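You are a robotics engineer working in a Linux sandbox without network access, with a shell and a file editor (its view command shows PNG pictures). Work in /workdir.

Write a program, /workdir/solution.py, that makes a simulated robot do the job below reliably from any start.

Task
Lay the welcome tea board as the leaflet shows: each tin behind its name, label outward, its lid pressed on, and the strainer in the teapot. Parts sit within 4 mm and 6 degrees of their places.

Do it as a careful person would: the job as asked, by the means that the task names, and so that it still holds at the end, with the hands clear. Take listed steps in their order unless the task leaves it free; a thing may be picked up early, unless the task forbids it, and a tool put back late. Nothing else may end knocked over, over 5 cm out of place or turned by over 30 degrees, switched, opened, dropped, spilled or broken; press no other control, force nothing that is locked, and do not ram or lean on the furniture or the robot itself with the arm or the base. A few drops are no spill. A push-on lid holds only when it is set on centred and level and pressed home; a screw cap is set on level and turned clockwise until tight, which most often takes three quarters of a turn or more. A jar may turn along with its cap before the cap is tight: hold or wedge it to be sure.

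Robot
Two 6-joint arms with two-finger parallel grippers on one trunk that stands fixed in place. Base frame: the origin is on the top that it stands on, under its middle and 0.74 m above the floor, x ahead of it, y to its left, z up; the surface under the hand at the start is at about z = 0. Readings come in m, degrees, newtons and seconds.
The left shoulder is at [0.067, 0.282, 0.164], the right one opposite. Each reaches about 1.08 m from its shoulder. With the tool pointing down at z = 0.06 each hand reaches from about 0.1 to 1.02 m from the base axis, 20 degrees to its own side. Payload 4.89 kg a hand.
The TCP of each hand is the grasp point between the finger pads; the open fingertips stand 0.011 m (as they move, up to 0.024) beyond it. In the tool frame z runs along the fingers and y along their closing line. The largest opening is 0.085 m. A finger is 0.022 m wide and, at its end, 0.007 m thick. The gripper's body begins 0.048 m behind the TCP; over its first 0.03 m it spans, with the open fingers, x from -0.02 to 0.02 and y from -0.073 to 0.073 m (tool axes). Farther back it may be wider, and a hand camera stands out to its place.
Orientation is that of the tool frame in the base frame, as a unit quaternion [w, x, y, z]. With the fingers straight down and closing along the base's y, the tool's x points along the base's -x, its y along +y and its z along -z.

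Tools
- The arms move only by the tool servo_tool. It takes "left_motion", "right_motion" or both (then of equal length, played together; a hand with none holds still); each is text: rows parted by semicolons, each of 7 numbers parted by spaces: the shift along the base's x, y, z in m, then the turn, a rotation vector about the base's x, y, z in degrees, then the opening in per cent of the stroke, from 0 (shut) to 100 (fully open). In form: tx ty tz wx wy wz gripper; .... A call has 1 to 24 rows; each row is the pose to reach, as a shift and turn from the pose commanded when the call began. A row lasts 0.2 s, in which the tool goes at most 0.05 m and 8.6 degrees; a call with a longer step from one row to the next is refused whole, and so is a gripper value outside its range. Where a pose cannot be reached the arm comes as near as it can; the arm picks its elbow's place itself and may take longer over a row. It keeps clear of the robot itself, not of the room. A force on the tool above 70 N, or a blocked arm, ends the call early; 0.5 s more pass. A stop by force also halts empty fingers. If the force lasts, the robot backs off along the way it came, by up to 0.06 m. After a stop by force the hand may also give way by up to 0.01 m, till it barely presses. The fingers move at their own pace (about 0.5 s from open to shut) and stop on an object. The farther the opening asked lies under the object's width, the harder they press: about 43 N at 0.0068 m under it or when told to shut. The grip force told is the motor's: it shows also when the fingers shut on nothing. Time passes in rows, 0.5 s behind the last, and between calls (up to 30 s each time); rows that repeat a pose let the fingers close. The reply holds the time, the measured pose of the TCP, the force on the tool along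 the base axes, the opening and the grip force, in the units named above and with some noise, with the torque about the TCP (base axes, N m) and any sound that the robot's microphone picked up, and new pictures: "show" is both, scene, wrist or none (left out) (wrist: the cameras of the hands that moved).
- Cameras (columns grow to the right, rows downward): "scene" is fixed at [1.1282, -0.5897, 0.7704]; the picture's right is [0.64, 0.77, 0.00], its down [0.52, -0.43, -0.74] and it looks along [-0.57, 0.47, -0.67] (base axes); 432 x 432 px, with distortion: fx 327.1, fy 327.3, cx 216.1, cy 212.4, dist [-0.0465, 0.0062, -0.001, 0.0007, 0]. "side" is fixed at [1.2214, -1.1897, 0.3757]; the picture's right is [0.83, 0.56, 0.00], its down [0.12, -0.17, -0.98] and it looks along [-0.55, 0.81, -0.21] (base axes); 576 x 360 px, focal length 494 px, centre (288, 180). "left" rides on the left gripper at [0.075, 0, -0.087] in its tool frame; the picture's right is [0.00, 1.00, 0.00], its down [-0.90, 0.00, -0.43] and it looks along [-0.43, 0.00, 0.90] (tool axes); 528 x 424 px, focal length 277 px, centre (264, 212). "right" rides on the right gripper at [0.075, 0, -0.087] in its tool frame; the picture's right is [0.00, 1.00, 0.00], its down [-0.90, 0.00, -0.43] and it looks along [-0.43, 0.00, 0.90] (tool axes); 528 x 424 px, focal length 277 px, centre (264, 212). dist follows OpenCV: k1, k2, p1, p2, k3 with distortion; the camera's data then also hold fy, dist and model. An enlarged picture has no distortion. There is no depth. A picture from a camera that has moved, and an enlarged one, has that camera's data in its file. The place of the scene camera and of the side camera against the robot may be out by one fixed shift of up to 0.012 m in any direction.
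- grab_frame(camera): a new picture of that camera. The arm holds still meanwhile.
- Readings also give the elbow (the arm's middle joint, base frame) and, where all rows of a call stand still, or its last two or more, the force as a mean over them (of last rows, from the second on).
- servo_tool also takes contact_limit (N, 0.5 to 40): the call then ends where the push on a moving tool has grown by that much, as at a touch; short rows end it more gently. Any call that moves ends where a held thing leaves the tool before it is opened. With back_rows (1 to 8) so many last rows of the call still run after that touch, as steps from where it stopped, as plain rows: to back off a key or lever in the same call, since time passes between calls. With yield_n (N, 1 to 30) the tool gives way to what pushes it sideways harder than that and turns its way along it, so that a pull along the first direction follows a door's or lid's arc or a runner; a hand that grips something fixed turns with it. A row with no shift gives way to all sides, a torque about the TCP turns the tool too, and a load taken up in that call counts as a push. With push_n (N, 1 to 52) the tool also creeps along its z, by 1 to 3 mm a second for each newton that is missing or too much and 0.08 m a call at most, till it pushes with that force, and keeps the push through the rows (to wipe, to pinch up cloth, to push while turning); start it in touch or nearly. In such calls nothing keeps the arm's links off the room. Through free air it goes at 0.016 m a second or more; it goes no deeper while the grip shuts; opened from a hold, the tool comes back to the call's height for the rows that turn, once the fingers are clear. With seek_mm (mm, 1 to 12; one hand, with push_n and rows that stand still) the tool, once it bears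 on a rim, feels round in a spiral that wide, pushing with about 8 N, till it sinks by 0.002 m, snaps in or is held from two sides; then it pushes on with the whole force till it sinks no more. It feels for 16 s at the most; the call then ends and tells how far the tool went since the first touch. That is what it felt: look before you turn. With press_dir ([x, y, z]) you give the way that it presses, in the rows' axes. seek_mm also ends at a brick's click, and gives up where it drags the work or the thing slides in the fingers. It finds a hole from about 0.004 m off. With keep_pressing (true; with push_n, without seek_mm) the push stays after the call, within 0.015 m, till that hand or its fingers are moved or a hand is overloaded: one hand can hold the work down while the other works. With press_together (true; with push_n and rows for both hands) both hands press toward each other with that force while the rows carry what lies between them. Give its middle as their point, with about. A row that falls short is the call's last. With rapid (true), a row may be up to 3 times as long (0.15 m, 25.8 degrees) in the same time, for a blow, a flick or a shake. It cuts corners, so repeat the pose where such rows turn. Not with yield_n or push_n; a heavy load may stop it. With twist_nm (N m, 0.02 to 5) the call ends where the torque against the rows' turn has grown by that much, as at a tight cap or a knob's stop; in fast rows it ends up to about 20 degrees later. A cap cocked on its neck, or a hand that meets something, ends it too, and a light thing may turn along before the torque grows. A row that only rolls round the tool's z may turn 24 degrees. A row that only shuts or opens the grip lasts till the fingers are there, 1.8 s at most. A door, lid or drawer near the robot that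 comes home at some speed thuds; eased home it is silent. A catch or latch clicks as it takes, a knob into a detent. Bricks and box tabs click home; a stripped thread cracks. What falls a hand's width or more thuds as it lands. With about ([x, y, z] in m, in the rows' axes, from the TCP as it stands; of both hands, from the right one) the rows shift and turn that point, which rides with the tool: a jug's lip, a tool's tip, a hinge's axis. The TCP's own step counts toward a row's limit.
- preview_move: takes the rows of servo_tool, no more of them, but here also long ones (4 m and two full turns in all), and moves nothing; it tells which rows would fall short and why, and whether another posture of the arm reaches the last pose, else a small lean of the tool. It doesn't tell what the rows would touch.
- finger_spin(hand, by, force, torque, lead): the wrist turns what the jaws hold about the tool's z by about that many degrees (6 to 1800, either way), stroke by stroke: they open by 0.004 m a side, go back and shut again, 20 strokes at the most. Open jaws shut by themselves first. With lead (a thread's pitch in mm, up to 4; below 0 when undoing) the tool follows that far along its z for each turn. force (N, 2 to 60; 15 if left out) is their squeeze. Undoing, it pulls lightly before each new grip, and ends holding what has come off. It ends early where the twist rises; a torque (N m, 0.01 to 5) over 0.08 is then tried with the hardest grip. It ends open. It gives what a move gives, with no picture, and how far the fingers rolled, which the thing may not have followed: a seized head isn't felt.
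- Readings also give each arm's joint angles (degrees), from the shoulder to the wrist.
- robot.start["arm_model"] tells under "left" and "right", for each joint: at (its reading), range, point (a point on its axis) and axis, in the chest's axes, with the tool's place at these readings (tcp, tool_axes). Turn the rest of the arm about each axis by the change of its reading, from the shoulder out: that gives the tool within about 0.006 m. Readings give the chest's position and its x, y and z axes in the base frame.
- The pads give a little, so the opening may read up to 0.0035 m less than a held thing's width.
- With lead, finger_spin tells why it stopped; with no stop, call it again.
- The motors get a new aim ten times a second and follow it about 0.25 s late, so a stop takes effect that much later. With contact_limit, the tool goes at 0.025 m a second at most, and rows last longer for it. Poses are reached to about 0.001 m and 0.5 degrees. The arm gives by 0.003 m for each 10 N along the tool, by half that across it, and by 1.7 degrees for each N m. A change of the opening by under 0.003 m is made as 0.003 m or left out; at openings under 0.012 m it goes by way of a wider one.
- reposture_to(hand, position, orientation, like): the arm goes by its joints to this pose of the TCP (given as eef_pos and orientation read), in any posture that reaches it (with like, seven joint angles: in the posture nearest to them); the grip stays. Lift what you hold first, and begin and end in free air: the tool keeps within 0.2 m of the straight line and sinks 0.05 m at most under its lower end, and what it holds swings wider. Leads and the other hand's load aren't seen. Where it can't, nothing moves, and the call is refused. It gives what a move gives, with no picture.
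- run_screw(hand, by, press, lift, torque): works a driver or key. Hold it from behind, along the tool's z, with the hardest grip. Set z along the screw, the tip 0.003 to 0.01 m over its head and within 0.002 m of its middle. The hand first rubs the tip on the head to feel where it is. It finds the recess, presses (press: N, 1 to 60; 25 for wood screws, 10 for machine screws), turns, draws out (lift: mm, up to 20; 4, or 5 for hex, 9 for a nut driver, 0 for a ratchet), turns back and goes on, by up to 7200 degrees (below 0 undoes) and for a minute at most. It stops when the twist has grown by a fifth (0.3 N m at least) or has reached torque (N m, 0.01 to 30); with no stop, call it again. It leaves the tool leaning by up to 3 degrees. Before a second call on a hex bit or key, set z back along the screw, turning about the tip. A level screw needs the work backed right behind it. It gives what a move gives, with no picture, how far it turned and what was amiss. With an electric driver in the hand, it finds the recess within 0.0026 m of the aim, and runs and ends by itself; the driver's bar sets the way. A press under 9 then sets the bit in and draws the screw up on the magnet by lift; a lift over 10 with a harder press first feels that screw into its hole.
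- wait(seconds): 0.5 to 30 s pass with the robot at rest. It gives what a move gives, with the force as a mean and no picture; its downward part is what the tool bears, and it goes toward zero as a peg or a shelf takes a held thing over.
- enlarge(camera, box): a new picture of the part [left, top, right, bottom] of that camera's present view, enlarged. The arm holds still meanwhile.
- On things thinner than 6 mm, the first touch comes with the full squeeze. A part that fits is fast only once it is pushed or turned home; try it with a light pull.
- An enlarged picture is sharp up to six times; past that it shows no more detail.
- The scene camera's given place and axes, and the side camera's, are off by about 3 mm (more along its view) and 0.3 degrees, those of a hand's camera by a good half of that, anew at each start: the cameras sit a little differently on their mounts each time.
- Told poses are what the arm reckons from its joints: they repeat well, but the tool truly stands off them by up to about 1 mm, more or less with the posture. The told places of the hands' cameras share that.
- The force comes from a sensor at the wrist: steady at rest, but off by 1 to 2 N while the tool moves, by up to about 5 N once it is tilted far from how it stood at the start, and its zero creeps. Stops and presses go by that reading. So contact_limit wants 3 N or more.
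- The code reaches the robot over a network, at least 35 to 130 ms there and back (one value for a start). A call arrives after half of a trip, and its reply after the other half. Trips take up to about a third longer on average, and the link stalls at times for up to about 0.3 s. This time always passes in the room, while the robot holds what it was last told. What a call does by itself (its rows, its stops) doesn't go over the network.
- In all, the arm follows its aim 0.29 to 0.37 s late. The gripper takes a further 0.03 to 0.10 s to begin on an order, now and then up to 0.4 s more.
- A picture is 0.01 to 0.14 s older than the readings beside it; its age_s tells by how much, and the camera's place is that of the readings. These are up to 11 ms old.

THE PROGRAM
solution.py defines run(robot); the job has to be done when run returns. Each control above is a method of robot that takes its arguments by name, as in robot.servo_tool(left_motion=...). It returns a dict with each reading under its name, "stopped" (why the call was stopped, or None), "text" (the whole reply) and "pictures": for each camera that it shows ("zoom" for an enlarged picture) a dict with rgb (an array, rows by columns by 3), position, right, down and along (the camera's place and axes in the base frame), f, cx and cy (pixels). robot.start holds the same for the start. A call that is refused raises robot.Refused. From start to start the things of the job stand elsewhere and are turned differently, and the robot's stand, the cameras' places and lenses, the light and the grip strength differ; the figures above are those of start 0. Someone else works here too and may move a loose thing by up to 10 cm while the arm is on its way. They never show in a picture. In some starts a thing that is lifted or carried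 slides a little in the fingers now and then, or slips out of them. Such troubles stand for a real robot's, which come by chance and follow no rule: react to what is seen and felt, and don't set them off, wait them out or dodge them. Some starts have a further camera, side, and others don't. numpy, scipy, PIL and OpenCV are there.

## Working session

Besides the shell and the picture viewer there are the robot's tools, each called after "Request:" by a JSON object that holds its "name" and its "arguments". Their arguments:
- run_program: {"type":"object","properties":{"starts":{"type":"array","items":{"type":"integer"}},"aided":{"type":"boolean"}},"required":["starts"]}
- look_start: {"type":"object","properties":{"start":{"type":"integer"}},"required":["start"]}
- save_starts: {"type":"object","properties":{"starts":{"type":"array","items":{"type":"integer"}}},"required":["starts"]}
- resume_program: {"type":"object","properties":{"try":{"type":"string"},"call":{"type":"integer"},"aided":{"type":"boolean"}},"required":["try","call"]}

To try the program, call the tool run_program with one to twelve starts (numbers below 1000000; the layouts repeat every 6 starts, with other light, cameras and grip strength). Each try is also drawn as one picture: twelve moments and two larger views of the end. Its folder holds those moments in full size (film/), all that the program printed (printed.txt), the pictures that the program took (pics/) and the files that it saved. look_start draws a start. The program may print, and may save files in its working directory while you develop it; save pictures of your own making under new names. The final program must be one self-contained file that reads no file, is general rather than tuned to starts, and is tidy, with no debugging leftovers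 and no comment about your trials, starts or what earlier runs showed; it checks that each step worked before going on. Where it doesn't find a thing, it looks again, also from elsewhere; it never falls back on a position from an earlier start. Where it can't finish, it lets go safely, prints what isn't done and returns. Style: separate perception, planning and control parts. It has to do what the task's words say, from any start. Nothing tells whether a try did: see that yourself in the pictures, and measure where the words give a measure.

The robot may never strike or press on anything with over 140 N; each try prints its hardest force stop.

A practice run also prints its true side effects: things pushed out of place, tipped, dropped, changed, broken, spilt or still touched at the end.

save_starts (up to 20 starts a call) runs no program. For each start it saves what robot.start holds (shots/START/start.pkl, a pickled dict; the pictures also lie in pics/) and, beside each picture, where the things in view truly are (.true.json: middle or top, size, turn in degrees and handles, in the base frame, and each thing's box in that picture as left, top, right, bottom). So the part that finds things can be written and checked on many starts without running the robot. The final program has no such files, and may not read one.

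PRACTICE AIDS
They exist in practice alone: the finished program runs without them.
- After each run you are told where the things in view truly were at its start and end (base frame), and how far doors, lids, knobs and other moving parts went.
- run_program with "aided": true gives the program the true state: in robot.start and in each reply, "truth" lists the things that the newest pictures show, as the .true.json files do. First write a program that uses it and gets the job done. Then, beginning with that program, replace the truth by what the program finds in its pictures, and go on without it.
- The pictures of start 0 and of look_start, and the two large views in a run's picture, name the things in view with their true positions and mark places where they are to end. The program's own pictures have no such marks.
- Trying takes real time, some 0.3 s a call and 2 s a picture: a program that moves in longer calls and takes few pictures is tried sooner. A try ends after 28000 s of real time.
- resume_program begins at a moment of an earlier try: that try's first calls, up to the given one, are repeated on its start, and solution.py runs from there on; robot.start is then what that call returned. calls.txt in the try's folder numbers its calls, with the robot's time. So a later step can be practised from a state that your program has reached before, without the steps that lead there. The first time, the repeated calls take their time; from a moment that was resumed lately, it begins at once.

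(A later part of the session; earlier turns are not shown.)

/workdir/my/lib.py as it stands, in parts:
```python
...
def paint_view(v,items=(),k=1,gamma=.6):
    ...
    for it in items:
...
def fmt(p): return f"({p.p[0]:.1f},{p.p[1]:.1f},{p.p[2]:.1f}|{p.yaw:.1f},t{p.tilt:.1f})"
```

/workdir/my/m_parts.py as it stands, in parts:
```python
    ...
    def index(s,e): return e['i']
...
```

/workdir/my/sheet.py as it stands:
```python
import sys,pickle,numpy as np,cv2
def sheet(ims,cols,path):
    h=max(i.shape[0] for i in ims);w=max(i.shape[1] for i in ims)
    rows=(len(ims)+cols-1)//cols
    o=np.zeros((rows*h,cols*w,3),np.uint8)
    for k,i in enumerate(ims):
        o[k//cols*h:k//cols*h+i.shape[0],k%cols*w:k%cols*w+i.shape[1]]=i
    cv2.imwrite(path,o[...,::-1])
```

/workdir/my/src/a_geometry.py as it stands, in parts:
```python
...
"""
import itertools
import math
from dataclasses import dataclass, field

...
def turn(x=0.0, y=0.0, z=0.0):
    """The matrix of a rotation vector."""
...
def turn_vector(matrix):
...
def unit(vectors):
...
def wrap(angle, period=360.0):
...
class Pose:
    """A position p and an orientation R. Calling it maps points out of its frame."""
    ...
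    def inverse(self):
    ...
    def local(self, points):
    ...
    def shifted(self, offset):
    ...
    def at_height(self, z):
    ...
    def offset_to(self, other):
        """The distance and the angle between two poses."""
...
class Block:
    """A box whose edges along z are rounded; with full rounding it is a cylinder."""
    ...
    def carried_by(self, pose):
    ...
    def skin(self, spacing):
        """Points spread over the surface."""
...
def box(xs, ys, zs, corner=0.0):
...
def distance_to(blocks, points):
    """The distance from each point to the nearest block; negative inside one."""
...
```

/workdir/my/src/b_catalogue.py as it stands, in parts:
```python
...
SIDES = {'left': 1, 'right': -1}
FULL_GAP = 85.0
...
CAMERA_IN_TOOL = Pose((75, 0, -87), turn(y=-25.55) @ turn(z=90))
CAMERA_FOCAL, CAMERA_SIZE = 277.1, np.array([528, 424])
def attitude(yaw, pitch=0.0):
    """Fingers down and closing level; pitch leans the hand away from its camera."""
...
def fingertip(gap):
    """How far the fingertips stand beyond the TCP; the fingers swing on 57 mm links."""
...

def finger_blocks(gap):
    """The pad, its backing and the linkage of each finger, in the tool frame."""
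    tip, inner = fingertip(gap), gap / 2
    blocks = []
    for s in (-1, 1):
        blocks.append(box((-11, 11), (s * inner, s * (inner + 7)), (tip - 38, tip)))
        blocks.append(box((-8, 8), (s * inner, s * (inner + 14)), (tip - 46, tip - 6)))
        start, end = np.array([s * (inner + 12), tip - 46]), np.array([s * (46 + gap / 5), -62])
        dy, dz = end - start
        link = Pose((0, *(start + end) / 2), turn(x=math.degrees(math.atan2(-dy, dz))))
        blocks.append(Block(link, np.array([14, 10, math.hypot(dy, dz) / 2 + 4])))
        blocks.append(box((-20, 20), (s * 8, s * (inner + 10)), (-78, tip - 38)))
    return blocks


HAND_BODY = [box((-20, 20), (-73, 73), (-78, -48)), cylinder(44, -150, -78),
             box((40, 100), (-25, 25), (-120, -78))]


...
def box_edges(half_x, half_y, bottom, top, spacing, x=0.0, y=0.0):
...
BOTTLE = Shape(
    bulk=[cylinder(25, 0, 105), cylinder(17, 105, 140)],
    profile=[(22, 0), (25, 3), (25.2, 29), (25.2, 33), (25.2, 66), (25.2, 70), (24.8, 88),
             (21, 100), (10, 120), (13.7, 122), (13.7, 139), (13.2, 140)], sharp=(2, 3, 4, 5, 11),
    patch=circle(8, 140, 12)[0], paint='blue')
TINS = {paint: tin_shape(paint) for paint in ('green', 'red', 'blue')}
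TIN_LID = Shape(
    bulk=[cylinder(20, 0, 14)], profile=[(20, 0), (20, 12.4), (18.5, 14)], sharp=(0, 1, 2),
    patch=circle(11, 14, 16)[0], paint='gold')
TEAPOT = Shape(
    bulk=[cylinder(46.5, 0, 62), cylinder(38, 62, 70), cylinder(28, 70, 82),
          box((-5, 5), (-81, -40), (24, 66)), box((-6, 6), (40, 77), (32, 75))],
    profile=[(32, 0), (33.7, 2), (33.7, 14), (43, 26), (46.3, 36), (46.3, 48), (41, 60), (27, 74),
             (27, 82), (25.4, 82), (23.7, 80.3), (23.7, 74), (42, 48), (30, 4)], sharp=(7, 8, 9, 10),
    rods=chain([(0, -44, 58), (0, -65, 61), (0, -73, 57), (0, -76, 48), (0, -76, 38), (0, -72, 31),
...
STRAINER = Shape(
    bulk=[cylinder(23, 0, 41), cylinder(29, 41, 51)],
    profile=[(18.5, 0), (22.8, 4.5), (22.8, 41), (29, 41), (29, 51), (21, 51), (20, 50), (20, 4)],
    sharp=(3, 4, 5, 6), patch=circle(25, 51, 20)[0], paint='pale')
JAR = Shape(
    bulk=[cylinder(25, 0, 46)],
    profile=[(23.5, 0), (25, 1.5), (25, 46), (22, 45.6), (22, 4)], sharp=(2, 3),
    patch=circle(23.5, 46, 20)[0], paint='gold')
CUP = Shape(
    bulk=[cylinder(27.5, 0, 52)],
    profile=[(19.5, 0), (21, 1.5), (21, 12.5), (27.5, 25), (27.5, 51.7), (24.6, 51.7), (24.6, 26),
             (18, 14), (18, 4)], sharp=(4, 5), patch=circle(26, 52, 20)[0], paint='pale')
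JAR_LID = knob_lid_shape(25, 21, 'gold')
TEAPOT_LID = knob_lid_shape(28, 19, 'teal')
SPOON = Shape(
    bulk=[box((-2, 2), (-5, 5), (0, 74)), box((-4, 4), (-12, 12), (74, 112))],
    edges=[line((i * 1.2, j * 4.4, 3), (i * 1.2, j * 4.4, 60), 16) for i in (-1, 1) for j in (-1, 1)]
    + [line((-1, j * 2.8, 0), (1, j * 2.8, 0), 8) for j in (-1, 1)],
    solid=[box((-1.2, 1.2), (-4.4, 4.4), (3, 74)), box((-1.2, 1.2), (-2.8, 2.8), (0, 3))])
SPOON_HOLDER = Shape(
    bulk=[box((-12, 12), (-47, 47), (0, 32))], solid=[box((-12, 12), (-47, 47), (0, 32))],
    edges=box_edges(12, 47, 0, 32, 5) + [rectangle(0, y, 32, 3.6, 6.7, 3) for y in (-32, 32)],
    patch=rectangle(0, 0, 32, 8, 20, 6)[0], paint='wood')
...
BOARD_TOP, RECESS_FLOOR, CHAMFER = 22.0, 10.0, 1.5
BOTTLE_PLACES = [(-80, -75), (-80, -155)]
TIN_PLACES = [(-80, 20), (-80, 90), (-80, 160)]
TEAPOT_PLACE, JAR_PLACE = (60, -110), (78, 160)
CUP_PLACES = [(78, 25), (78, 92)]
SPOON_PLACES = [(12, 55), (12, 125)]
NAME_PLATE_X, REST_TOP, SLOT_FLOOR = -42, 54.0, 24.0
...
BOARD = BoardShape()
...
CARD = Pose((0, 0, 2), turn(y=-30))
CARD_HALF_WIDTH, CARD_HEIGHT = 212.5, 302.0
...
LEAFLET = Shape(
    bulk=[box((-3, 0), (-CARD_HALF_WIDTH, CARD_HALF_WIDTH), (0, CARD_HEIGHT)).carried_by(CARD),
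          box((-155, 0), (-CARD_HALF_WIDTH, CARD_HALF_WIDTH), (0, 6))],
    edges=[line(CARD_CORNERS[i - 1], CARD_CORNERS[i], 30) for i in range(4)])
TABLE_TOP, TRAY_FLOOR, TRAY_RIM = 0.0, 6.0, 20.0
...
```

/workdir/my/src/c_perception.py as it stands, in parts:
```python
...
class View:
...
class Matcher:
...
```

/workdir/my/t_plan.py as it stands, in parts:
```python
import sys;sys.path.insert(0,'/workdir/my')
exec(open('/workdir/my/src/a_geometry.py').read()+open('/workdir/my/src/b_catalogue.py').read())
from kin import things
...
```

View /workdir/my/za.png

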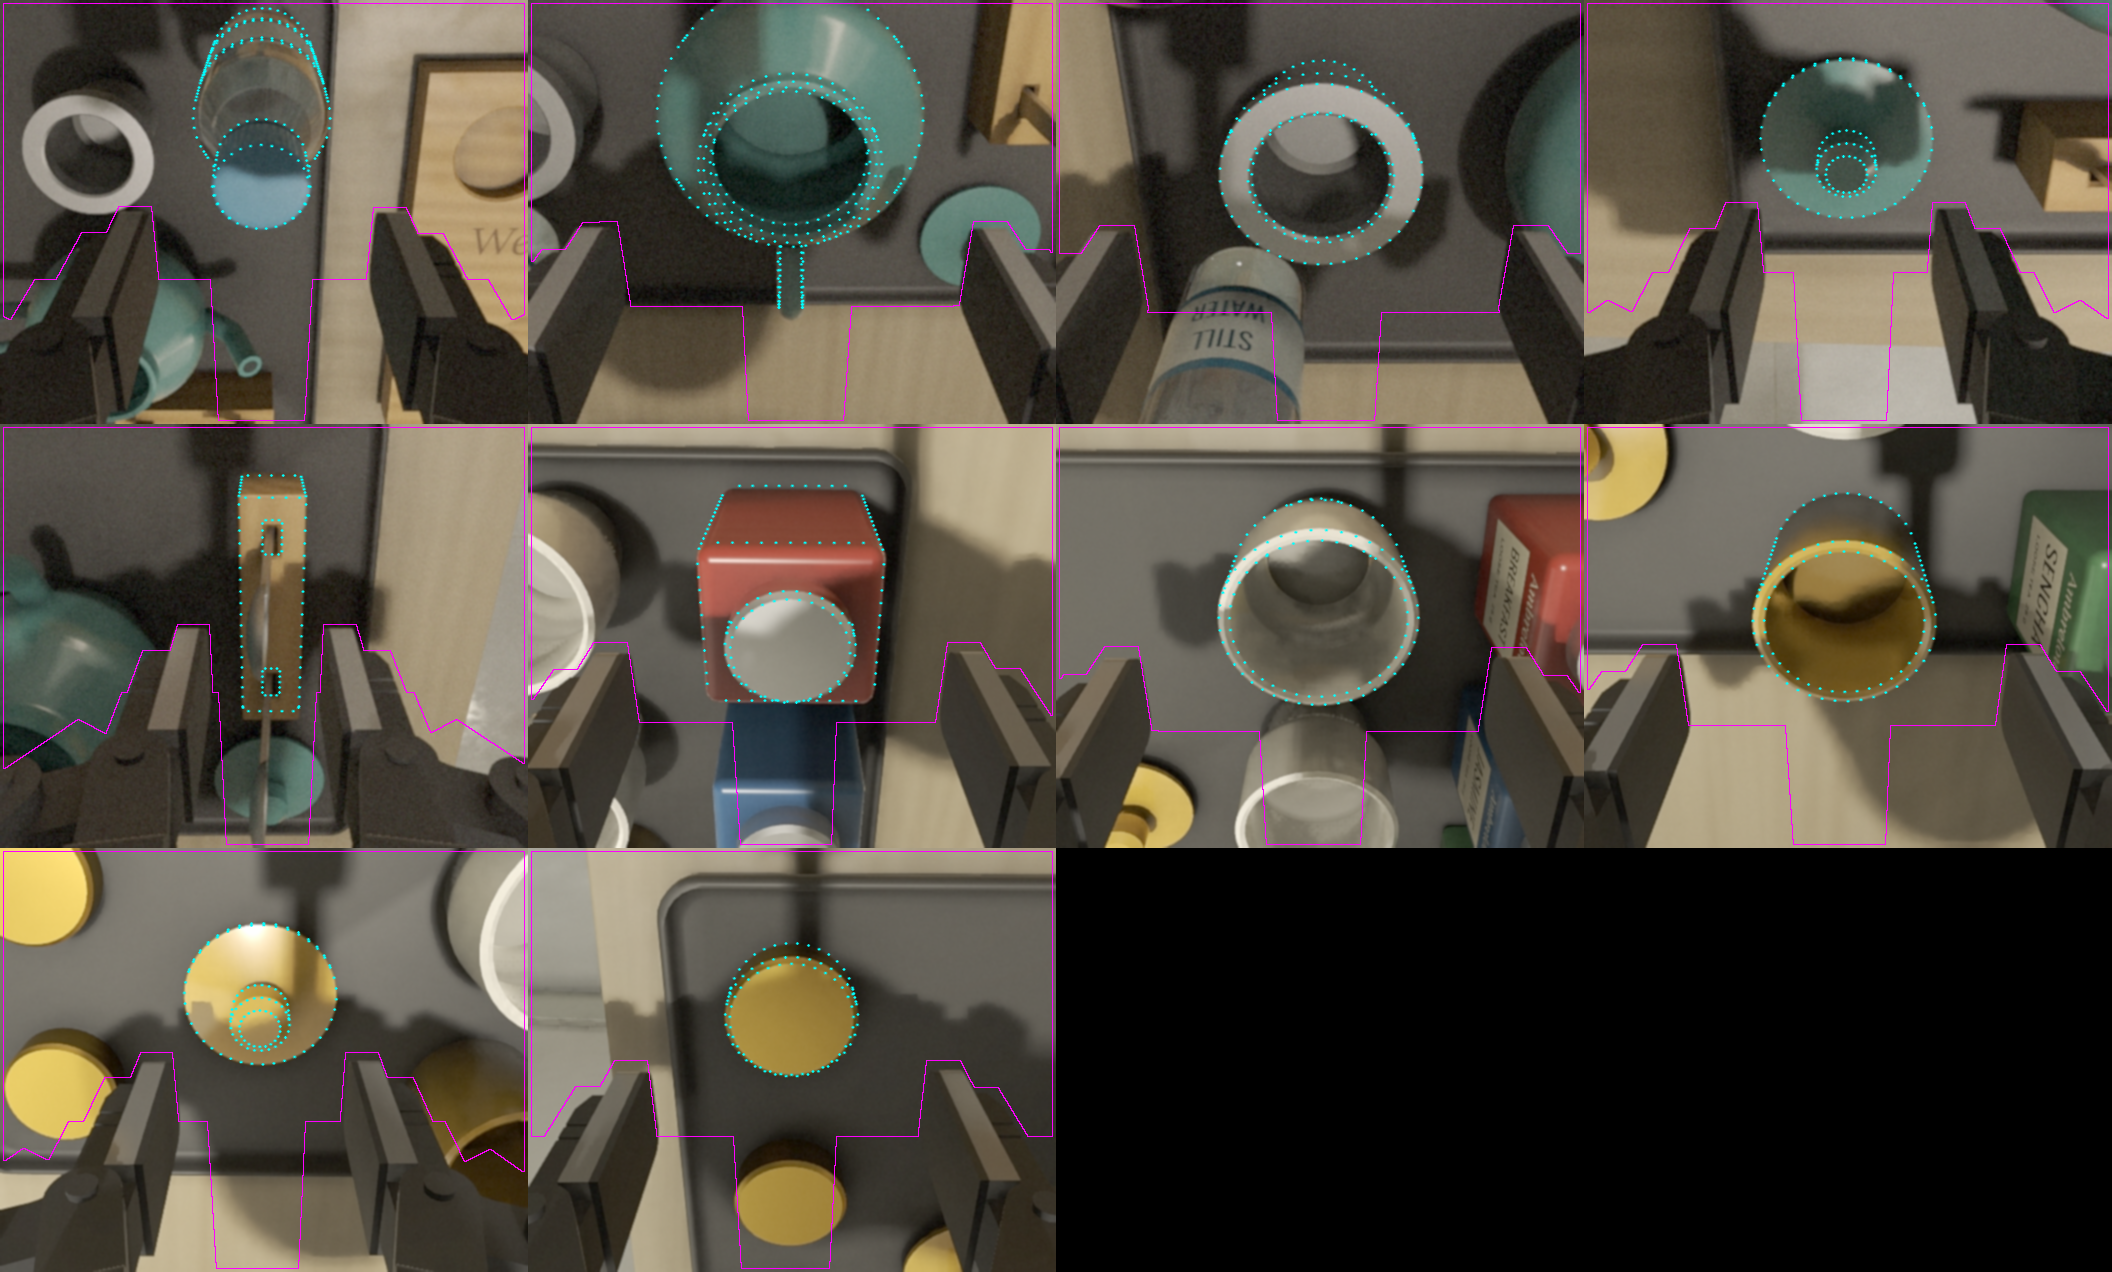

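View /workdir/my/zb.png

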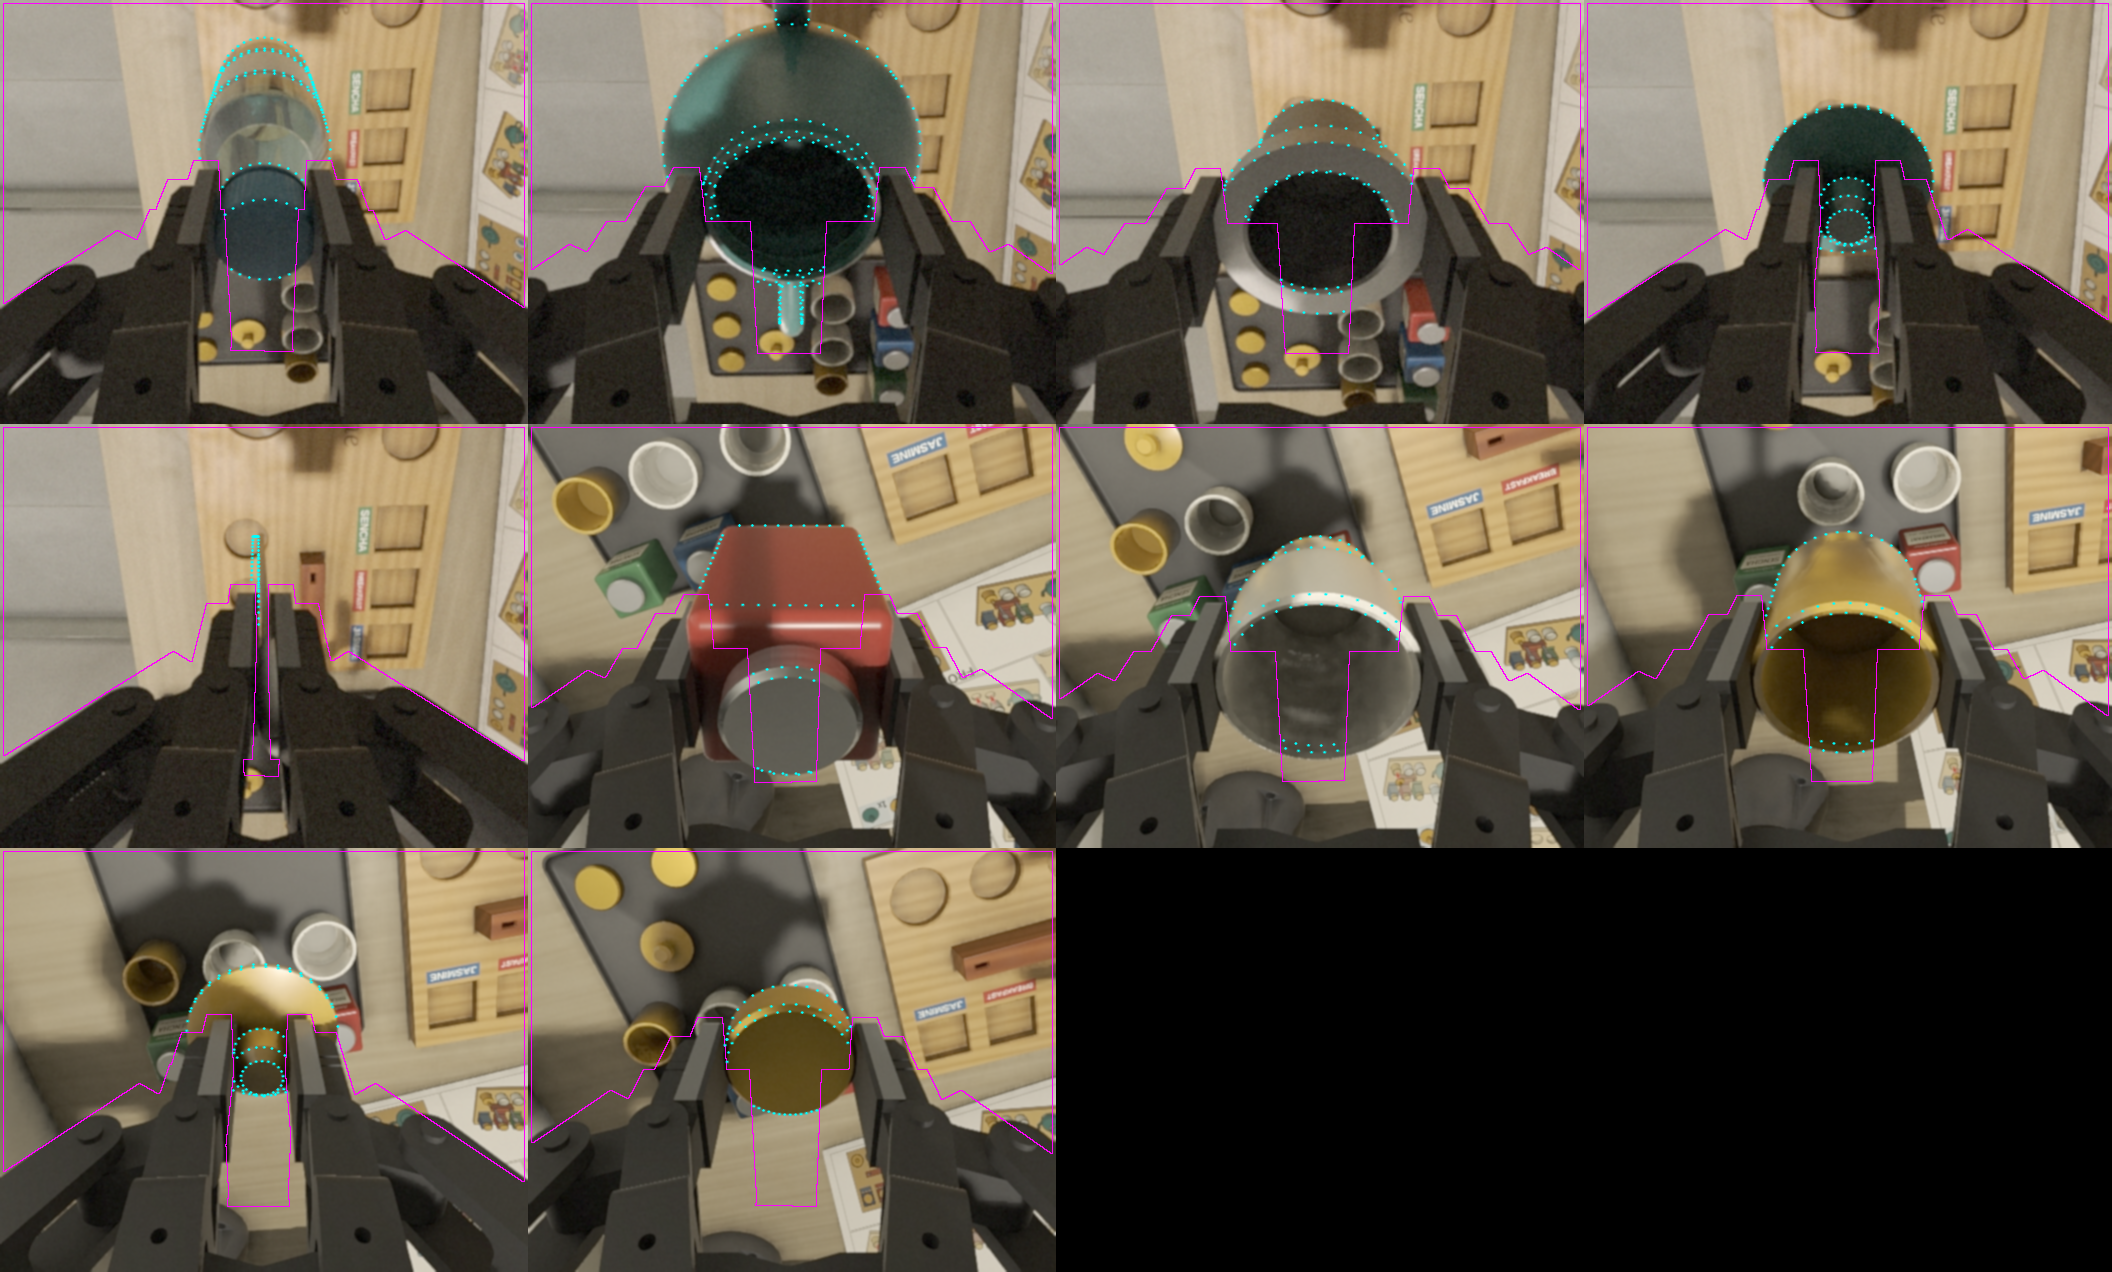

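```bash
cd /workdir/my/src && python3 - <<'E'
s=open('b_catalogue.py').read()
old=s[s.index("def finger_blocks"):s.index("HAND_BODY =")]
new='''def finger_blocks(gap):
    """The pad, its backing and the two links of each finger, in the tool frame."""
    def link(start, end, half_width, half_thickness):
        dy, dz = np.subtract(end, start)
        middle = Pose((0, *np.add(start, end) / 2), turn(x=math.degrees(math.atan2(-dy, dz))))
        return Block(middle, np.array([half_width, half_thickness, math.hypot(dy, dz) / 2 + 4]))

    tip, inner = fingertip(gap), gap / 2
    blocks = []
    for s in (-1, 1):
        blocks += [box((-11, 11), (s * inner, s * (inner + 7)), (tip - 38, tip)),
                   box((-8, 8), (s * inner, s * (inner + 14)), (tip - 46, tip - 6)),
                   link((s * (inner + 12), tip - 46), (s * (46 + gap / 5), -62), 14, 10),
                   link((s * (inner + 8), tip - 44), (s * 13, -77), 20, 6)]
    return blocks


'''
s=s.replace(old,new).replace("(-47, 47)","(-50, 50)").replace("box_edges(12, 47,","box_edges(12, 50,")
s+='''

@dataclass(frozen=True, eq=False)
class Kind:
    """A sort of part and how to hold it.

    width is the gap of the pads on it, tips the fingertips' height above its base and slack the
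    room on each side of the open fingers. holds lists the hand's yaws against the part; a round
    part has none and may be held and laid at any yaw.
    """
    name: str
    shape: Shape
    width: float
    tips: float
    slack: float
    holds: tuple = ()

    @property
    def opening(self):
        return self.width + 2 * self.slack


TIN_NAMES = {'green': 'sencha tin', 'red': 'breakfast tin', 'blue': 'jasmine tin'}
KINDS = {kind.name: kind for kind in [
    Kind('bottle', BOTTLE, 27.4, 118, 10, holds=tuple(range(0, 360, 15))),
    *(Kind(TIN_NAMES[paint], shape, 48, 30, 6, holds=(0, 90, 180, 270)) for paint, shape in TINS.items()),
    Kind('tin lid', TIN_LID, 40, 4, 5),
    Kind('teapot', TEAPOT, 54, 74.5, 7, holds=(90, 270)),
    Kind('strainer', STRAINER, 58, 38, 7),
    Kind('sugar jar', JAR, 50, 26, 6),
    Kind('cup', CUP, 55, 35, 6),
    Kind('jar lid', JAR_LID, 17.6, 15.5, 8),
    Kind('teapot lid', TEAPOT_LID, 17.6, 15.5, 8),
    Kind('spoon', SPOON, 4.5, 62, 9, holds=(90, 270))]}


@dataclass(eq=False)
class Thing:
    """Something on the table. seat is its pose on the thing that carries it, None if unknown."""
    shape: Shape
    seat: Pose = None
    carrier: 'Thing' = None

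    @property
    def pose(self):
        return self.carrier.pose @ self.seat if self.carrier else self.seat

    def seen_at(self, pose):
        self.seat = self.carrier.pose.inverse() @ pose if self.carrier else pose

    def put(self, pose, carrier=None):
        self.carrier = carrier
        self.seen_at(pose)

    def blocks(self):
        return [] if self.seat is None else [block.carried_by(self.pose) for block in self.shape.bulk]


@dataclass(eq=False)
class Part(Thing):
    """A part to be laid at place on support. It sinks in by entry, under press newtons if any."""
    kind: Kind = None
    support: Thing = None
    place: Pose = None
    entry: float = 0.0
    press: float = 0.0
    laid: bool = False

    @property
    def goal(self):
        return self.support.pose @ self.place


def leaflet_steps(board, plate_paints):
    """The parts in the leaflet's order; plate_paints tells which name stands before each tin."""
    def part(name, support, place, entry, press=0.0):
        return Part(KINDS[name].shape, kind=KINDS[name], support=support, place=Pose(place),
                    entry=entry, press=press)

    def in_recess(name, place):
        return part(name, board, (*place, RECESS_FLOOR), BOARD_TOP - RECESS_FLOOR)

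    bottles = [in_recess('bottle', place) for place in BOTTLE_PLACES]
    tins = [in_recess(TIN_NAMES[paint], place) for paint, place in zip(plate_paints, TIN_PLACES)]
    tin_lids = [part('tin lid', tin, (0, 0, 58), 11, press=35) for tin in tins]
    teapot = in_recess('teapot', TEAPOT_PLACE)
    strainer = part('strainer', teapot, (0, 0, 41), 41)
    jar = in_recess('sugar jar', JAR_PLACE)
    cups = [in_recess('cup', place) for place in CUP_PLACES]
    lids = [part('jar lid', jar, (0, 0, 39), 7), part('teapot lid', strainer, (0, 0, 44), 7)]
    spoons = [part('spoon', board, (*place, SLOT_FLOOR), REST_TOP - SLOT_FLOOR)
              for place in SPOON_PLACES]
    return bottles + tins + tin_lids + [teapot, strainer, jar] + cups + lids + spoons
'''
open('b_catalogue.py','w').write(s)
a=open('a_geometry.py').read()
a=a.replace("import itertools\n","import functools\nimport itertools\n").replace("dataclass, field","dataclass")
open('a_geometry.py','w').write(a)
E
cat > d_planning.py <<'E'


# ======================================================================================
# Planning: poses and paths that keep the hand and the arm's links clear
# ======================================================================================

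class Trouble(Exception):
    """A step did not work."""


def arm_spheres(side, tool):
    """Spheres (x, y, z, radius) along the arm's links with the elbow up; None beyond its reach."""
    mirror = np.array([1.0, -SIDES[side], 1.0])
    along = tool.R[:, 2] * mirror
    base, wrist = np.array([60.0, -420.0, 164.0]), tool.p * mirror - 242 * along
    dx, dy, _ = wrist - base
    if math.hypot(dx, dy) < 180:
        return None
    swing = math.atan2(dy, dx) - math.asin(134 / math.hypot(dx, dy))
    ahead, inward, up = turn(z=math.degrees(swing)).T
    knuckle = wrist - 100 * unit(np.cross(along, inward))
    out, rise = (knuckle - base) @ ahead, (knuckle - base) @ up
    span = math.hypot(out, rise)
    if not 170 < span < 800:
        return None
    lean = math.atan2(out, rise) - math.acos((425 ** 2 + span ** 2 - 392 ** 2) / (850 * span))
    elbow = base + 425 * (ahead * math.sin(lean) + up * math.cos(lean))
    links = [(base + 38 * inward, base + 158 * inward, 60), (base + 138 * inward, elbow + 138 * inward, 52),
             (elbow + 27 * inward, elbow + 147 * inward, 55), (elbow + 7 * inward, knuckle - 127 * inward, 40),
             (knuckle - 147 * inward, knuckle, 40), (knuckle, wrist, 42), (wrist, wrist + 100 * along, 42)]
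    spheres = []
    for a, b, radius in links:
        centres = np.linspace(a, b, math.ceil(math.dist(a, b) / 25) + 1) * mirror
        spheres.append(np.c_[centres, np.full(len(centres), radius)])
    return np.vstack(spheres)


def arm_room(side, tool, blocks):
    spheres = arm_spheres(side, tool)
    if spheres is None:
        return -100.0
    return float((distance_to(blocks, spheres[:, :3]) - spheres[:, 3]).min())


@functools.lru_cache(maxsize=None)
def hand_points(gap):
    return np.vstack([block.skin(10) for block in finger_blocks(gap)]
                     + [block.skin(22) for block in HAND_BODY])


def hand_room(tool, points, blocks):
    near = [block for block in blocks if block.distance(tool.p) < 220]
    return float(min(distance_to(near, tool(points)).min(), 100))


def shortfall(room, wanted):
    """A cost that grows as the room falls below what is wanted, and steeply on contact."""
    return 20 * max(0.0, 1 - room / wanted) ** 2 + 20 * max(0.0, 1 - room)


def between(a, b, share):
    """A pose on the way from a to b. The wrist cannot spin freely, so yaw never wraps."""
    lean_a, lean_b = turn(z=-a.yaw) @ a.R, turn(z=-b.yaw) @ b.R
    lean = turn(*(share * turn_vector(lean_b @ lean_a.T))) @ lean_a
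    return Pose(a.p + share * (b.p - a.p), turn(z=a.yaw + share * (b.yaw - a.yaw)) @ lean)


def poses_along(waypoints, step, angle):
    """Poses from the first waypoint (left out) to the last, at most a step and an angle apart."""
    poses = []
    for a, b in zip(waypoints, waypoints[1:]):
        distance, rotation = a.offset_to(b)
        count = math.ceil(max(distance / step, (abs(b.yaw - a.yaw) + 0.01) / angle,
                              math.hypot(rotation, 0.3 * (b.yaw - a.yaw)) / angle))
        poses += [between(a, b, (i + 1) / count) for i in range(count)]
    return poses


def passing_height(start, end, points, blocks):
    """The lowest height of the TCP at which the hand and its load pass over everything."""
    path = [start] + poses_along([start, end], 25, 12)
    swept = np.vstack([pose.at_height(0)(points) for pose in path])
    height = max(TRAY_RIM, BOARD_TOP) + 12 - swept[:, 2].min()
    for block in blocks:
        upright = block.pose.tilt < 1
        if upright and block.half[2] < 200:
            flat = np.c_[swept[:, :2], np.full(len(swept), block.pose.p[2])]
            over = block.distance(flat) < 14
            if over.any():
                height = max(height, block.pose.p[2] + block.half[2] + 12 - swept[over, 2].min())
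    leaning = [block for block in blocks if block.pose.tilt >= 1]
    while distance_to(leaning, swept + (0, 0, height)).min() < 6 and height < 400:
        height += 15
    return height


def grasp_pose(kind, pose, yaw, pitch):
    """The tool's pose with the pads centred on a standing part."""
    tips = kind.tips + 7 * abs(math.sin(math.radians(pitch)))
    contact = min(kind.shape.height - tips, 30) / 2
    R = attitude(yaw, pitch)
    behind_tips = contact / math.cos(math.radians(pitch))
    return Pose(pose((0, 0, tips + contact)) - R[:, 2] * (fingertip(kind.width) - behind_tips), R)


def plan_transfer(side, part, blocks, fixed):
    """The hand's pose to take a part, and the part's yaw on its support.

    blocks are what the hand must avoid, and fixed what the arm's links must avoid.
    """
    kind, pose, goal = part.kind, part.pose, part.goal
    points = hand_points(kind.opening)

    def cost(at, yaw, pitch):
        tool = grasp_pose(kind, at, yaw, pitch)
        return (shortfall(hand_room(tool, points, blocks), 12) + shortfall(arm_room(side, tool, fixed), 25)
                + (abs(yaw) / 110) ** 4 + 500 * (abs(yaw) > 140))

    best = (math.inf, None, None)
    for pitch in (0, 6, -6, 12, -12, 18, -18, 24, -24):
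        lean = 0.35 * abs(pitch) + 0.1 * (pitch < 0)
        if lean >= best[0]:
            break
        if kind.holds:
            pairs = [(wrap(pose.yaw + hold), wrap(goal.yaw + hold)) for hold in kind.holds]
        else:
            pairs = list(itertools.product(goal.yaw + np.arange(-120, 121, 15), repeat=2))
        take = {yaw: cost(pose, yaw, pitch) for yaw in {pair[0] for pair in pairs}}
        give = {yaw: cost(goal, yaw, pitch) for yaw in {pair[1] for pair in pairs}}
        for a, b in pairs:
            total = lean + take[a] + give[b] + abs(a - b) / 150
            if total < best[0]:
                best = (total, grasp_pose(kind, pose, a, pitch), wrap(pose.yaw + b - a - goal.yaw))
    if best[0] > 120:
        raise Trouble(f'no room to move the {kind.name}')
    return best[1:]


def viewing_pose(side, eye, target, yaw, fixed):
    """The tool's pose that shows target above the fingers, from eye or as near to it as fits."""
    for inward in range(0, 301, 20):
        place = eye - (0.3 * inward, SIDES[side] * inward, 0)
        ahead = turn(z=yaw)[:, 0] @ (place - target)
        R = attitude(yaw, 9 + math.degrees(math.atan2(ahead, place[2] - target[2])))
        tool = Pose(place - R @ CAMERA_IN_TOOL.p, R)
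        if arm_room(side, tool, fixed) > 15:
            return tool
    raise Trouble('no room to look from there')


def resting_pose(side, fixed):
    """A pose high on the arm's own side, as far out as its links have room."""
    poses = [Pose((x, SIDES[side] * y, 330), attitude(0))
             for x in (450, 500, 550) for y in range(160, 341, 30)]
    return min(poses, key=lambda pose: shortfall(arm_room(side, pose, fixed), 25) - abs(pose.p[1]) / 40)


def plan_leaflet_push(side, start, leaflet, distance, blocks):
    """Waypoints for shut fingers to push the leaflet by its edge on this side toward the other."""
    outward = SIDES[side] * leaflet.R[:, 1]
    edge = (leaflet @ CARD)((0, SIDES[side] * CARD_HALF_WIDTH, 0.47 * CARD_HEIGHT))
    points = hand_points(0.0)
    behind_tips = points[points[:, 2] < -15]

    def card(shift):
        return Thing(LEAFLET, leaflet.shifted(-shift * outward)).blocks()

    def plan(lean, inward, yaw):
        R = leaflet.R @ turn(x=SIDES[side] * inward) @ turn(y=lean) @ attitude(yaw)
        thickness = 14 if yaw == 0 else 11
        touching = Pose(edge - R[:, 2] * (fingertip(0) - 16) + thickness * outward, R)
        beside, pushed = touching.shifted(18 * outward), touching.shifted(-distance * outward)
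        free = pushed.shifted(15 * outward)
        way_in = [start, beside.shifted(-110 * R[:, 2]), beside]
        way_out = [free, free.shifted(-110 * R[:, 2])]
        stages = [(pose, card(0)) for pose in poses_along(way_in, 60, 20)]
        stages += [(between(touching, pushed, share), card(share * distance)) for share in (0, 0.5, 1)]
        stages += [(pose, card(distance)) for pose in way_out]
        room = min(min(arm_room(side, pose, there + blocks), hand_room(pose, behind_tips, there + blocks))
                   for pose, there in stages)
        return min(room, 15) - 0.1 * inward - 0.01 * abs(yaw), way_in[1:], pushed, way_out

    merit, *path = max((plan(*choice) for choice in itertools.product(
        (25, 35, 45, 55), (0, 10, 20, 30), (-90, 0, 90))), key=lambda result: result[0])
    if merit < -5:
        raise Trouble('no room to push the leaflet')
    return path
E
cat > e_control.py <<'E'


# ======================================================================================
# Control: one arm's moves, grip and camera
# ======================================================================================

class Slipped(Trouble):
    """The part has left the fingers."""


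class Link:
    """The robot and its latest readings, shared by both arms."""

    def __init__(self, robot):
        self.robot, self.reply = robot, robot.start

    def call(self, control, **arguments):
        try:
            self.reply = getattr(self.robot, control)(**arguments)
        except self.robot.Refused as refusal:
            raise Trouble(f'{control} was refused: {refusal}') from refusal
        return self.reply


class Arm:
    """Moves in straight lines, feels for contact and takes pictures."""
    ROWS_PER_CALL = 20

    def __init__(self, link, side):
        self.link, self.side = link, side
        self.opening = FULL_GAP
        self.mount = Pose()
        self.load = None
        self.hold = None

    def _reading(self, name):
        return np.array(self.link.reply[f'{self.side}_{name}'], float)

    @property
    def pose(self):
        rotation = Rotation.from_quat(np.roll(self._reading('orientation'), -1))
        return Pose(self._reading('eef_pos') * 1000, rotation.as_matrix())

    @property
    def gap(self):
        return float(self._reading('finger_gap')) * 1000

    @property
    def force(self):
        return self._reading('ft_force')

    def outline(self):
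        """Points on the hand and on what it holds, in the tool frame."""
        if self.load is None:
            return hand_points(round(self.opening))
        return np.vstack([hand_points(round(self.gap))]
                         + [self.hold(block.skin(12)) for block in self.load.shape.bulk])

    def _play(self, poses, **options):
        """Run through the poses, one row each; gives why the robot stopped early, if it did."""
        for first in range(0, len(poses), self.ROWS_PER_CALL):
            start = self.pose
            rows = [(*(pose.p - start.p) / 1000, *turn_vector(pose.R @ start.R.T),
                     100 * self.opening / FULL_GAP) for pose in poses[first:first + self.ROWS_PER_CALL]]
            text = '; '.join(' '.join(f'{value:.5f}' for value in row) for row in rows)
            stopped = self.link.call('servo_tool', **{f'{self.side}_motion': text}, **options)['stopped']
            if self.load and self.gap < 0.5 * self.load.kind.width:
                raise Slipped(f'the {self.load.kind.name} slipped out of the fingers')
            if stopped:
                return stopped
        return None

    def move(self, *waypoints, step=30):
        """Go through free air, pausing at each waypoint so that no corner is cut."""
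        poses = []
        for a, b in zip((self.pose,) + waypoints, waypoints):
            if max(a.offset_to(b)) > 0.3 or b is waypoints[-1]:
                poses += poses_along([a, b], step, 7) + [b]
        stopped = self._play(poses)
        distance, angle = self.pose.offset_to(waypoints[-1])
        if stopped or distance > 15 or angle > 5:
            raise Trouble(f'the {self.side} arm did not arrive: {stopped or "no way there"}')

    def settle(self, pose):
        """Take out what is left of the error to a pose."""
        for _ in range(2):
            distance, angle = self.pose.offset_to(pose)
            if distance > 0.5 or angle > 0.4:
                self.move(pose)

    def feel(self, target, limit, gentle=0.0):
        """Go to target, the last gentle mm slowly; True if something pushed back on the way."""
        start = self.pose
        distance = start.offset_to(target)[0]
        slow_from = between(start, target, max(0.0, 1 - gentle / (distance + 1e-9)))
        poses = poses_along([start, slow_from], 40, 4) if distance > gentle else []
        poses += poses_along([slow_from, target], max(1.6, gentle / 14), 4) if gentle else []
        return bool(self._play(poses + [target], contact_limit=limit))

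    def set_opening(self, opening):
        self.opening = min(opening, FULL_GAP)
        self._play([self.pose] * 3)

    def let_go(self, opening):
        self.load = None
        self.set_opening(opening)

    def look(self, points=None):
        """A view from the hand's camera, enlarged to just hold the points if some are given."""
        if points is not None:
            q = (self.pose @ CAMERA_IN_TOOL).local(points)
            pixels = CAMERA_SIZE / 2 + CAMERA_FOCAL * q[:, :2] / np.maximum(q[:, 2:], 20)
            low, high = (np.clip(corner, 0, CAMERA_SIZE) for corner in (pixels.min(0), pixels.max(0)))
            half = np.clip(((high - low) / CAMERA_SIZE).max(), 0.25, 1) * CAMERA_SIZE / 2
            middle = np.clip((low + high) / 2, half, CAMERA_SIZE - half)
        if points is None or half[0] > 0.47 * CAMERA_SIZE[0]:
            picture = self.link.call('grab_frame', camera=self.side)['pictures'][self.side]
        else:
            frame = [int(round(value)) for value in (*(middle - half), *(middle + half))]
            picture = self.link.call('enlarge', camera=self.side, box=frame)['pictures']['zoom']
        return View(picture, self.pose, self.gap, self.mount)
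E
cat > f_job.py <<'E'


# ======================================================================================
# The job
# ======================================================================================

def square_around(centre, half_x, half_y):
    return centre + np.array([(i * half_x, j * half_y, 0) for i in (-1, 1) for j in (-1, 1)])


class Job:
    def __init__(self, robot):
        link = Link(robot)
        self.arms = {side: Arm(link, side) for side in SIDES}
        self.board, self.leaflet, self.holder = Thing(BOARD), Thing(LEAFLET), Thing(SPOON_HOLDER)
        self.leaflet_home = None
        self.parts = []
        self.busy = None

    def fixed(self):
        return WALLS + self.leaflet.blocks()

    def blocks(self, *but):
        things = [self.board, self.holder, self.leaflet] + self.parts
        return [block for thing in things if thing not in but for block in thing.blocks()]

    def use(self, side):
        for other in self.arms.values():
            if other.side != side and self.busy != side:
                other.move(resting_pose(other.side, self.fixed()))
        self.busy = side
        return self.arms[side]

    def find_leaflet(self, arm):
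        R = attitude(0, 40)
        arm.move(Pose(np.array([400, SIDES[arm.side] * 80, 520]) - R @ CAMERA_IN_TOOL.p, R))
        view = arm.look()
        matcher = Matcher(LEAFLET, [view])
        match = max((matcher.locate(guess, (6, 6, 0, 0, 0, 2))
                     for guess in matcher.scan(Pose((280, 0, 0)), (90, 200, 0, 0, 0, 20), 4)),
                    key=lambda match: match.support)
        self.leaflet.seat = match.pose
        return view

    def push_leaflet(self, y):
        shift = (y - self.leaflet.pose.p[1]) / self.leaflet.pose.R[1, 1]
        arm = self.use('right' if shift > 0 else 'left')
        unknown = [box((330, 750), (-600, 500), (0, 150))]
        start = Pose((470, SIDES[arm.side] * 140, 350), attitude(0, 20))
        way_in, pushed, way_out = plan_leaflet_push(arm.side, start, self.leaflet.pose, abs(shift), WALLS + unknown)
        arm.opening = 0.0
        arm.move(start, way_in[0])
        arm.feel(way_in[1], 6)
        arm.feel(pushed, 15)
        arm.opening = 0.0
        arm.move(*way_out, start)
        arm.opening = FULL_GAP
        self.find_leaflet(arm)


def run(robot):
    job = Job(robot)
    arm = job.arms['right']
    job.find_leaflet(arm)
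    home = job.leaflet.pose
    job.push_leaflet(-3)
    for side in ('right', 'left'):
        arm = job.use(side)
        c = np.array([460., -80, 22])
        arm.move(viewing_pose(side, c + (0, 0, 480), c, 0, job.fixed()))
        arm.look(square_around(c, 190, 270))
        for yaw in (90, -90):
            arm.move(viewing_pose(side, c + (0, 0, 290), c, yaw, job.fixed()))
            arm.look()
        c = np.array([500., 295 if side == 'left' else -440, 6])
        for offset in ((0, -40 * SIDES[side], 480), (140, -80 * SIDES[side], 400)):
            arm.move(viewing_pose(side, c + offset, c, 0, job.fixed()))
            arm.look(square_around(c, 190, 230))
        arm.move(Pose((500, SIDES[side] * 230, 330), attitude(-90 * SIDES[side], 45)))
        arm.look()
        arm.move(Pose((500, SIDES[side] * 230, 330), attitude(0)))
    job.push_leaflet(home.p[1])
    job.arms[job.busy].move(resting_pose(job.busy, job.fixed()))
E
cd .. && cat > dbg.py <<'E'


# ---------------------------------------------------------------- development only
import pickle as _pk, time as _tm, traceback as _tb
_D={'calls':0,'views':[],'fits':[],'truth':[]};_log=open('dbg.txt','w')
def _say(*a): print(_D['calls'],*a,file=_log,flush=True)
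def _f(p): return f"({p.p[0]:.1f},{p.p[1]:.1f},{p.p[2]:.1f}|{p.yaw:.1f},t{p.tilt:.1f})"
def _pp(p): return None if p is None else (p.p,p.R)
def _name(sh):
    for k,v in list(globals().items())+[('TIN_'+k,v) for k,v in TINS.items()]:
        if v is sh and k.split('_')[0].isupper(): return k
_call=Link.call
def _c(self,control,**a):
    _D['calls']+=1
    try: r=_call(self,control,**a)
    except Exception as e: _say('REFUSED',e);raise
    if r.get('truth'): _D['truth'].append((_D['calls'],r['truth']))
    odd=[l for l in r['text'].split('\n') if any(w in l for w in('leant','sound','heard','click','thud','short','blocked'))]
    if r['stopped'] or odd: _say('  *',(r['stopped'] or '')[:70],'|',' / '.join(odd)[:230])
    if control=='servo_tool' and len(a)>1:
        h='left' if 'left_motion' in a else 'right'
        _say('   feel',{k:v for k,v in a.items() if 'motion' not in k},'z %.1f'%(r[h+'_eef_pos'][2]*1e3),'F',np.round(r[h+'_ft_force'],1),'gap %.1f'%(r[h+'_finger_gap']*1e3))
    return r
Link.call=_c
_vi=View.__init__
def _v(self,picture,tool,gap,mount):
    _vi(self,picture,tool,gap,mount);self.id=_D['calls'];_D['views'].append(dict(id=self.id,tool=_pp(tool),gap=gap,mount=_pp(mount)))
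View.__init__=_v
_loc=Matcher.locate
def _l(self,guess,spans,frame=None):
    m=_loc(self,guess,spans,frame);n=_name(self.shape);fr=frame or Pose(guess.p)
    _D['fits'].append(dict(shape=n,views=[v.id for v in self.views],guess=_pp(guess),spans=spans,frame=_pp(frame),blocks=[(_pp(b.pose),b.half,b.corner) for b in self.blocks],pose=_pp(m.pose),support=m.support,paint=m.paint))
    d=np.r_[fr.local(m.pose(guess.local(fr.p))),turn_vector(fr.R.T@m.pose.R@guess.R.T@fr.R)]
    _say('  fit',n,_f(m.pose),'d',' '.join(f'{x:.1f}' for x in d),f's{m.support:.2f} p{m.paint:.2f}')
    return m
Matcher.locate=_l
def _trace(name):
    f=getattr(Job,name)
    def g(self,*a,**k):
        _say(name,*[x.kind.name if hasattr(x,'kind') else x.side if isinstance(x,Arm) else '' for x in a])
        try: return f(self,*a,**k)
        except Trouble as e: _say('TROUBLE in',name,e);raise
    setattr(Job,name,g)
for _n in ('push_leaflet','survey','pick_up','set_down','inspect','lay','recover','find_again','finish','stand_up','find_board'):
    if hasattr(Job,_n): _trace(_n)
_ti=Trouble.__init__
def _t(self,*a): _ti(self,*a);_say('RAISE',*a)
Trouble.__init__=_t
_run=run
def run(robot):
    t=_tm.process_time()
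    try: _run(robot)
    except BaseException: _say(_tb.format_exc());raise
    finally: _say('END cpu %.0f'%(_tm.process_time()-t));_pk.dump(_D,open('dbg.pkl','wb'))
E
cat > build.sh <<'E'
#!/bin/bash
cd /workdir; if [ "$1" = final ]; then cat my/src/[a-f]_*.py > solution.py; else cat my/src/[a-f]_*.py my/dbg.py > solution.py; fi
python3 -c "import ast;ast.parse(open('/workdir/solution.py').read())" && wc -l solution.py
E
chmod +x build.sh && ./build.sh && cat >> lib.py <<'E'
import os
def P_(t): return None if t is None else Pose(*t)
def shape_named(n): return TINS[n[4:]] if n[4:] in TINS else globals()[n]
class Run:
    def __init__(s,d):
        s.d=d if os.path.isdir(d) else sorted(glob.glob(f'/workdir/runs/{d}*'))[-1];s.D=pickle.load(open(s.d+'/dbg.pkl','rb'));s.V={v['id']:v for v in s.D['views']};s.ids=list(s.V)
    def pic(s,i):
        f=[f for f in glob.glob(f'{s.d}/pics/{i:03d}_*.png')][0];p=json.load(open(f[:-3]+'json'));p['rgb']=cv2.imread(f)[...,::-1].copy();return p
    def view(s,i,mount=None):
        v=s.V[i];w=View(s.pic(i),P_(v['tool']),v['gap'],mount or P_(v['mount']));w.id=i;return w
    def matcher(s,f): return Matcher(shape_named(f['shape']),[s.view(i) for i in f['views']],[Block(P_(b[0]),b[1],b[2]) for b in f['blocks']])
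    def show(s,ids,cols=4,out='/workdir/my/z.png',k=1,fits=True):
        ims=[]
        for i in ids:
            im=paint_view(s.view(i),[(shape_named(f['shape']),P_(f['pose']),[Block(P_(b[0]),b[1],b[2]) for b in f['blocks']]) for f in s.D['fits'] if i in f['views'] and fits],k)
            cv2.putText(im,f'{os.path.basename(s.d)} {i}',(4,16),0,.5,(255,255,0),1);ims.append(im)
        if out: sheet(ims,cols,out)
        return ims
E
cat > t2.py <<'E'
from lib import *
LEAF=[(294,-79,4.4),(271,-125,.3),(295,-112,3.7),(285,31,8.4),(278,31,-2.2),(294,-92,4.5)]
import inspect
for x,y,a in LEAF:
    lf=Pose.upright(x,y,0,a)
    for back in (0,1):
        sh=(-3-y)/lf.R[1,1];l=lf@Pose((0,sh*back,0));sh*=1-2*back;side='right' if sh>0 else 'left'
        start=Pose((470,SIDES[side]*140,350),attitude(0,20));t=time.time()
        try:
            wi,p,wo=plan_leaflet_push(side,start,l,abs(sh),WALLS+[box((330,750),(-600,500),(0,150))])
            B=Thing(LEAFLET,l).blocks()
            print(side,round(sh),fmt(wi[1]),wi[1].R[:,2],'room',[round(arm_room(side,q,B)) for q in [start]+wi],round(time.time()-t,1),fmt(resting_pose('left' if side=='right' else 'right',WALLS+B)))
        except Trouble as e: print(side,sh,e)
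E
python3 t2.py
```

```text
1229 solution.py
right 76 (246.4,-327.9,131.3|4.4,t145.0) [-0.57 -0.04 -0.82] room [65, 51, 53] 0.3 (450.0,340.0,330.0|-0.0,t180.0)
left -76 (204.1,235.8,130.4|4.4,t135.0) [-0.71 -0.05 -0.71] room [66, 63, 72] 0.3 (450.0,-340.0,330.0|-0.0,t180.0)
right 122 (206.8,-368.0,130.1|0.3,t131.6) [-0.71 -0.25 -0.66] room [29, 15, 16] 0.3 (450.0,340.0,330.0|-0.0,t180.0)
left -122 (203.6,241.2,130.4|0.3,t135.0) [-0.71 -0.   -0.71] room [56, 56, 65] 0.3 (450.0,-340.0,330.0|-0.0,t180.0)
right 109 (244.4,-360.3,131.3|3.7,t145.0) [-0.57 -0.04 -0.82] room [62, 37, 37] 0.3 (450.0,340.0,330.0|-0.0,t180.0)
left -109 (206.8,236.8,130.4|3.7,t135.0) [-0.71 -0.05 -0.71] room [66, 64, 73] 0.3 (450.0,-340.0,330.0|-0.0,t180.0)
left -34 (184.5,263.3,130.4|8.4,t135.0) [-0.7  -0.1  -0.71] room [39, 29, 32] 0.3 (450.0,-340.0,330.0|-0.0,t180.0)
right 34 (259.9,-254.6,131.3|8.4,t145.0) [-0.57 -0.08 -0.82] room [87, 93, 97] 0.3 (450.0,340.0,330.0|-0.0,t180.0)
left -34 (222.0,277.8,130.4|-2.2,t135.0) [-0.71  0.03 -0.71] room [49, 38, 46] 0.3 (450.0,-340.0,330.0|-0.0,t180.0)
right 34 (201.9,-244.8,130.4|-2.2,t135.0) [-0.71  0.03 -0.71] room [55, 53, 62] 0.3 (450.0,340.0,330.0|-0.0,t180.0)
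right 89 (246.9,-341.0,131.3|4.5,t145.0) [-0.57 -0.05 -0.82] room [65, 46, 47] 0.3 (450.0,340.0,330.0|-0.0,t180.0)
left -89 (202.5,235.6,130.4|4.5,t135.0) [-0.7  -0.06 -0.71] room [65, 63, 71] 0.3 (450.0,-340.0,330.0|-0.0,t180.0)
```

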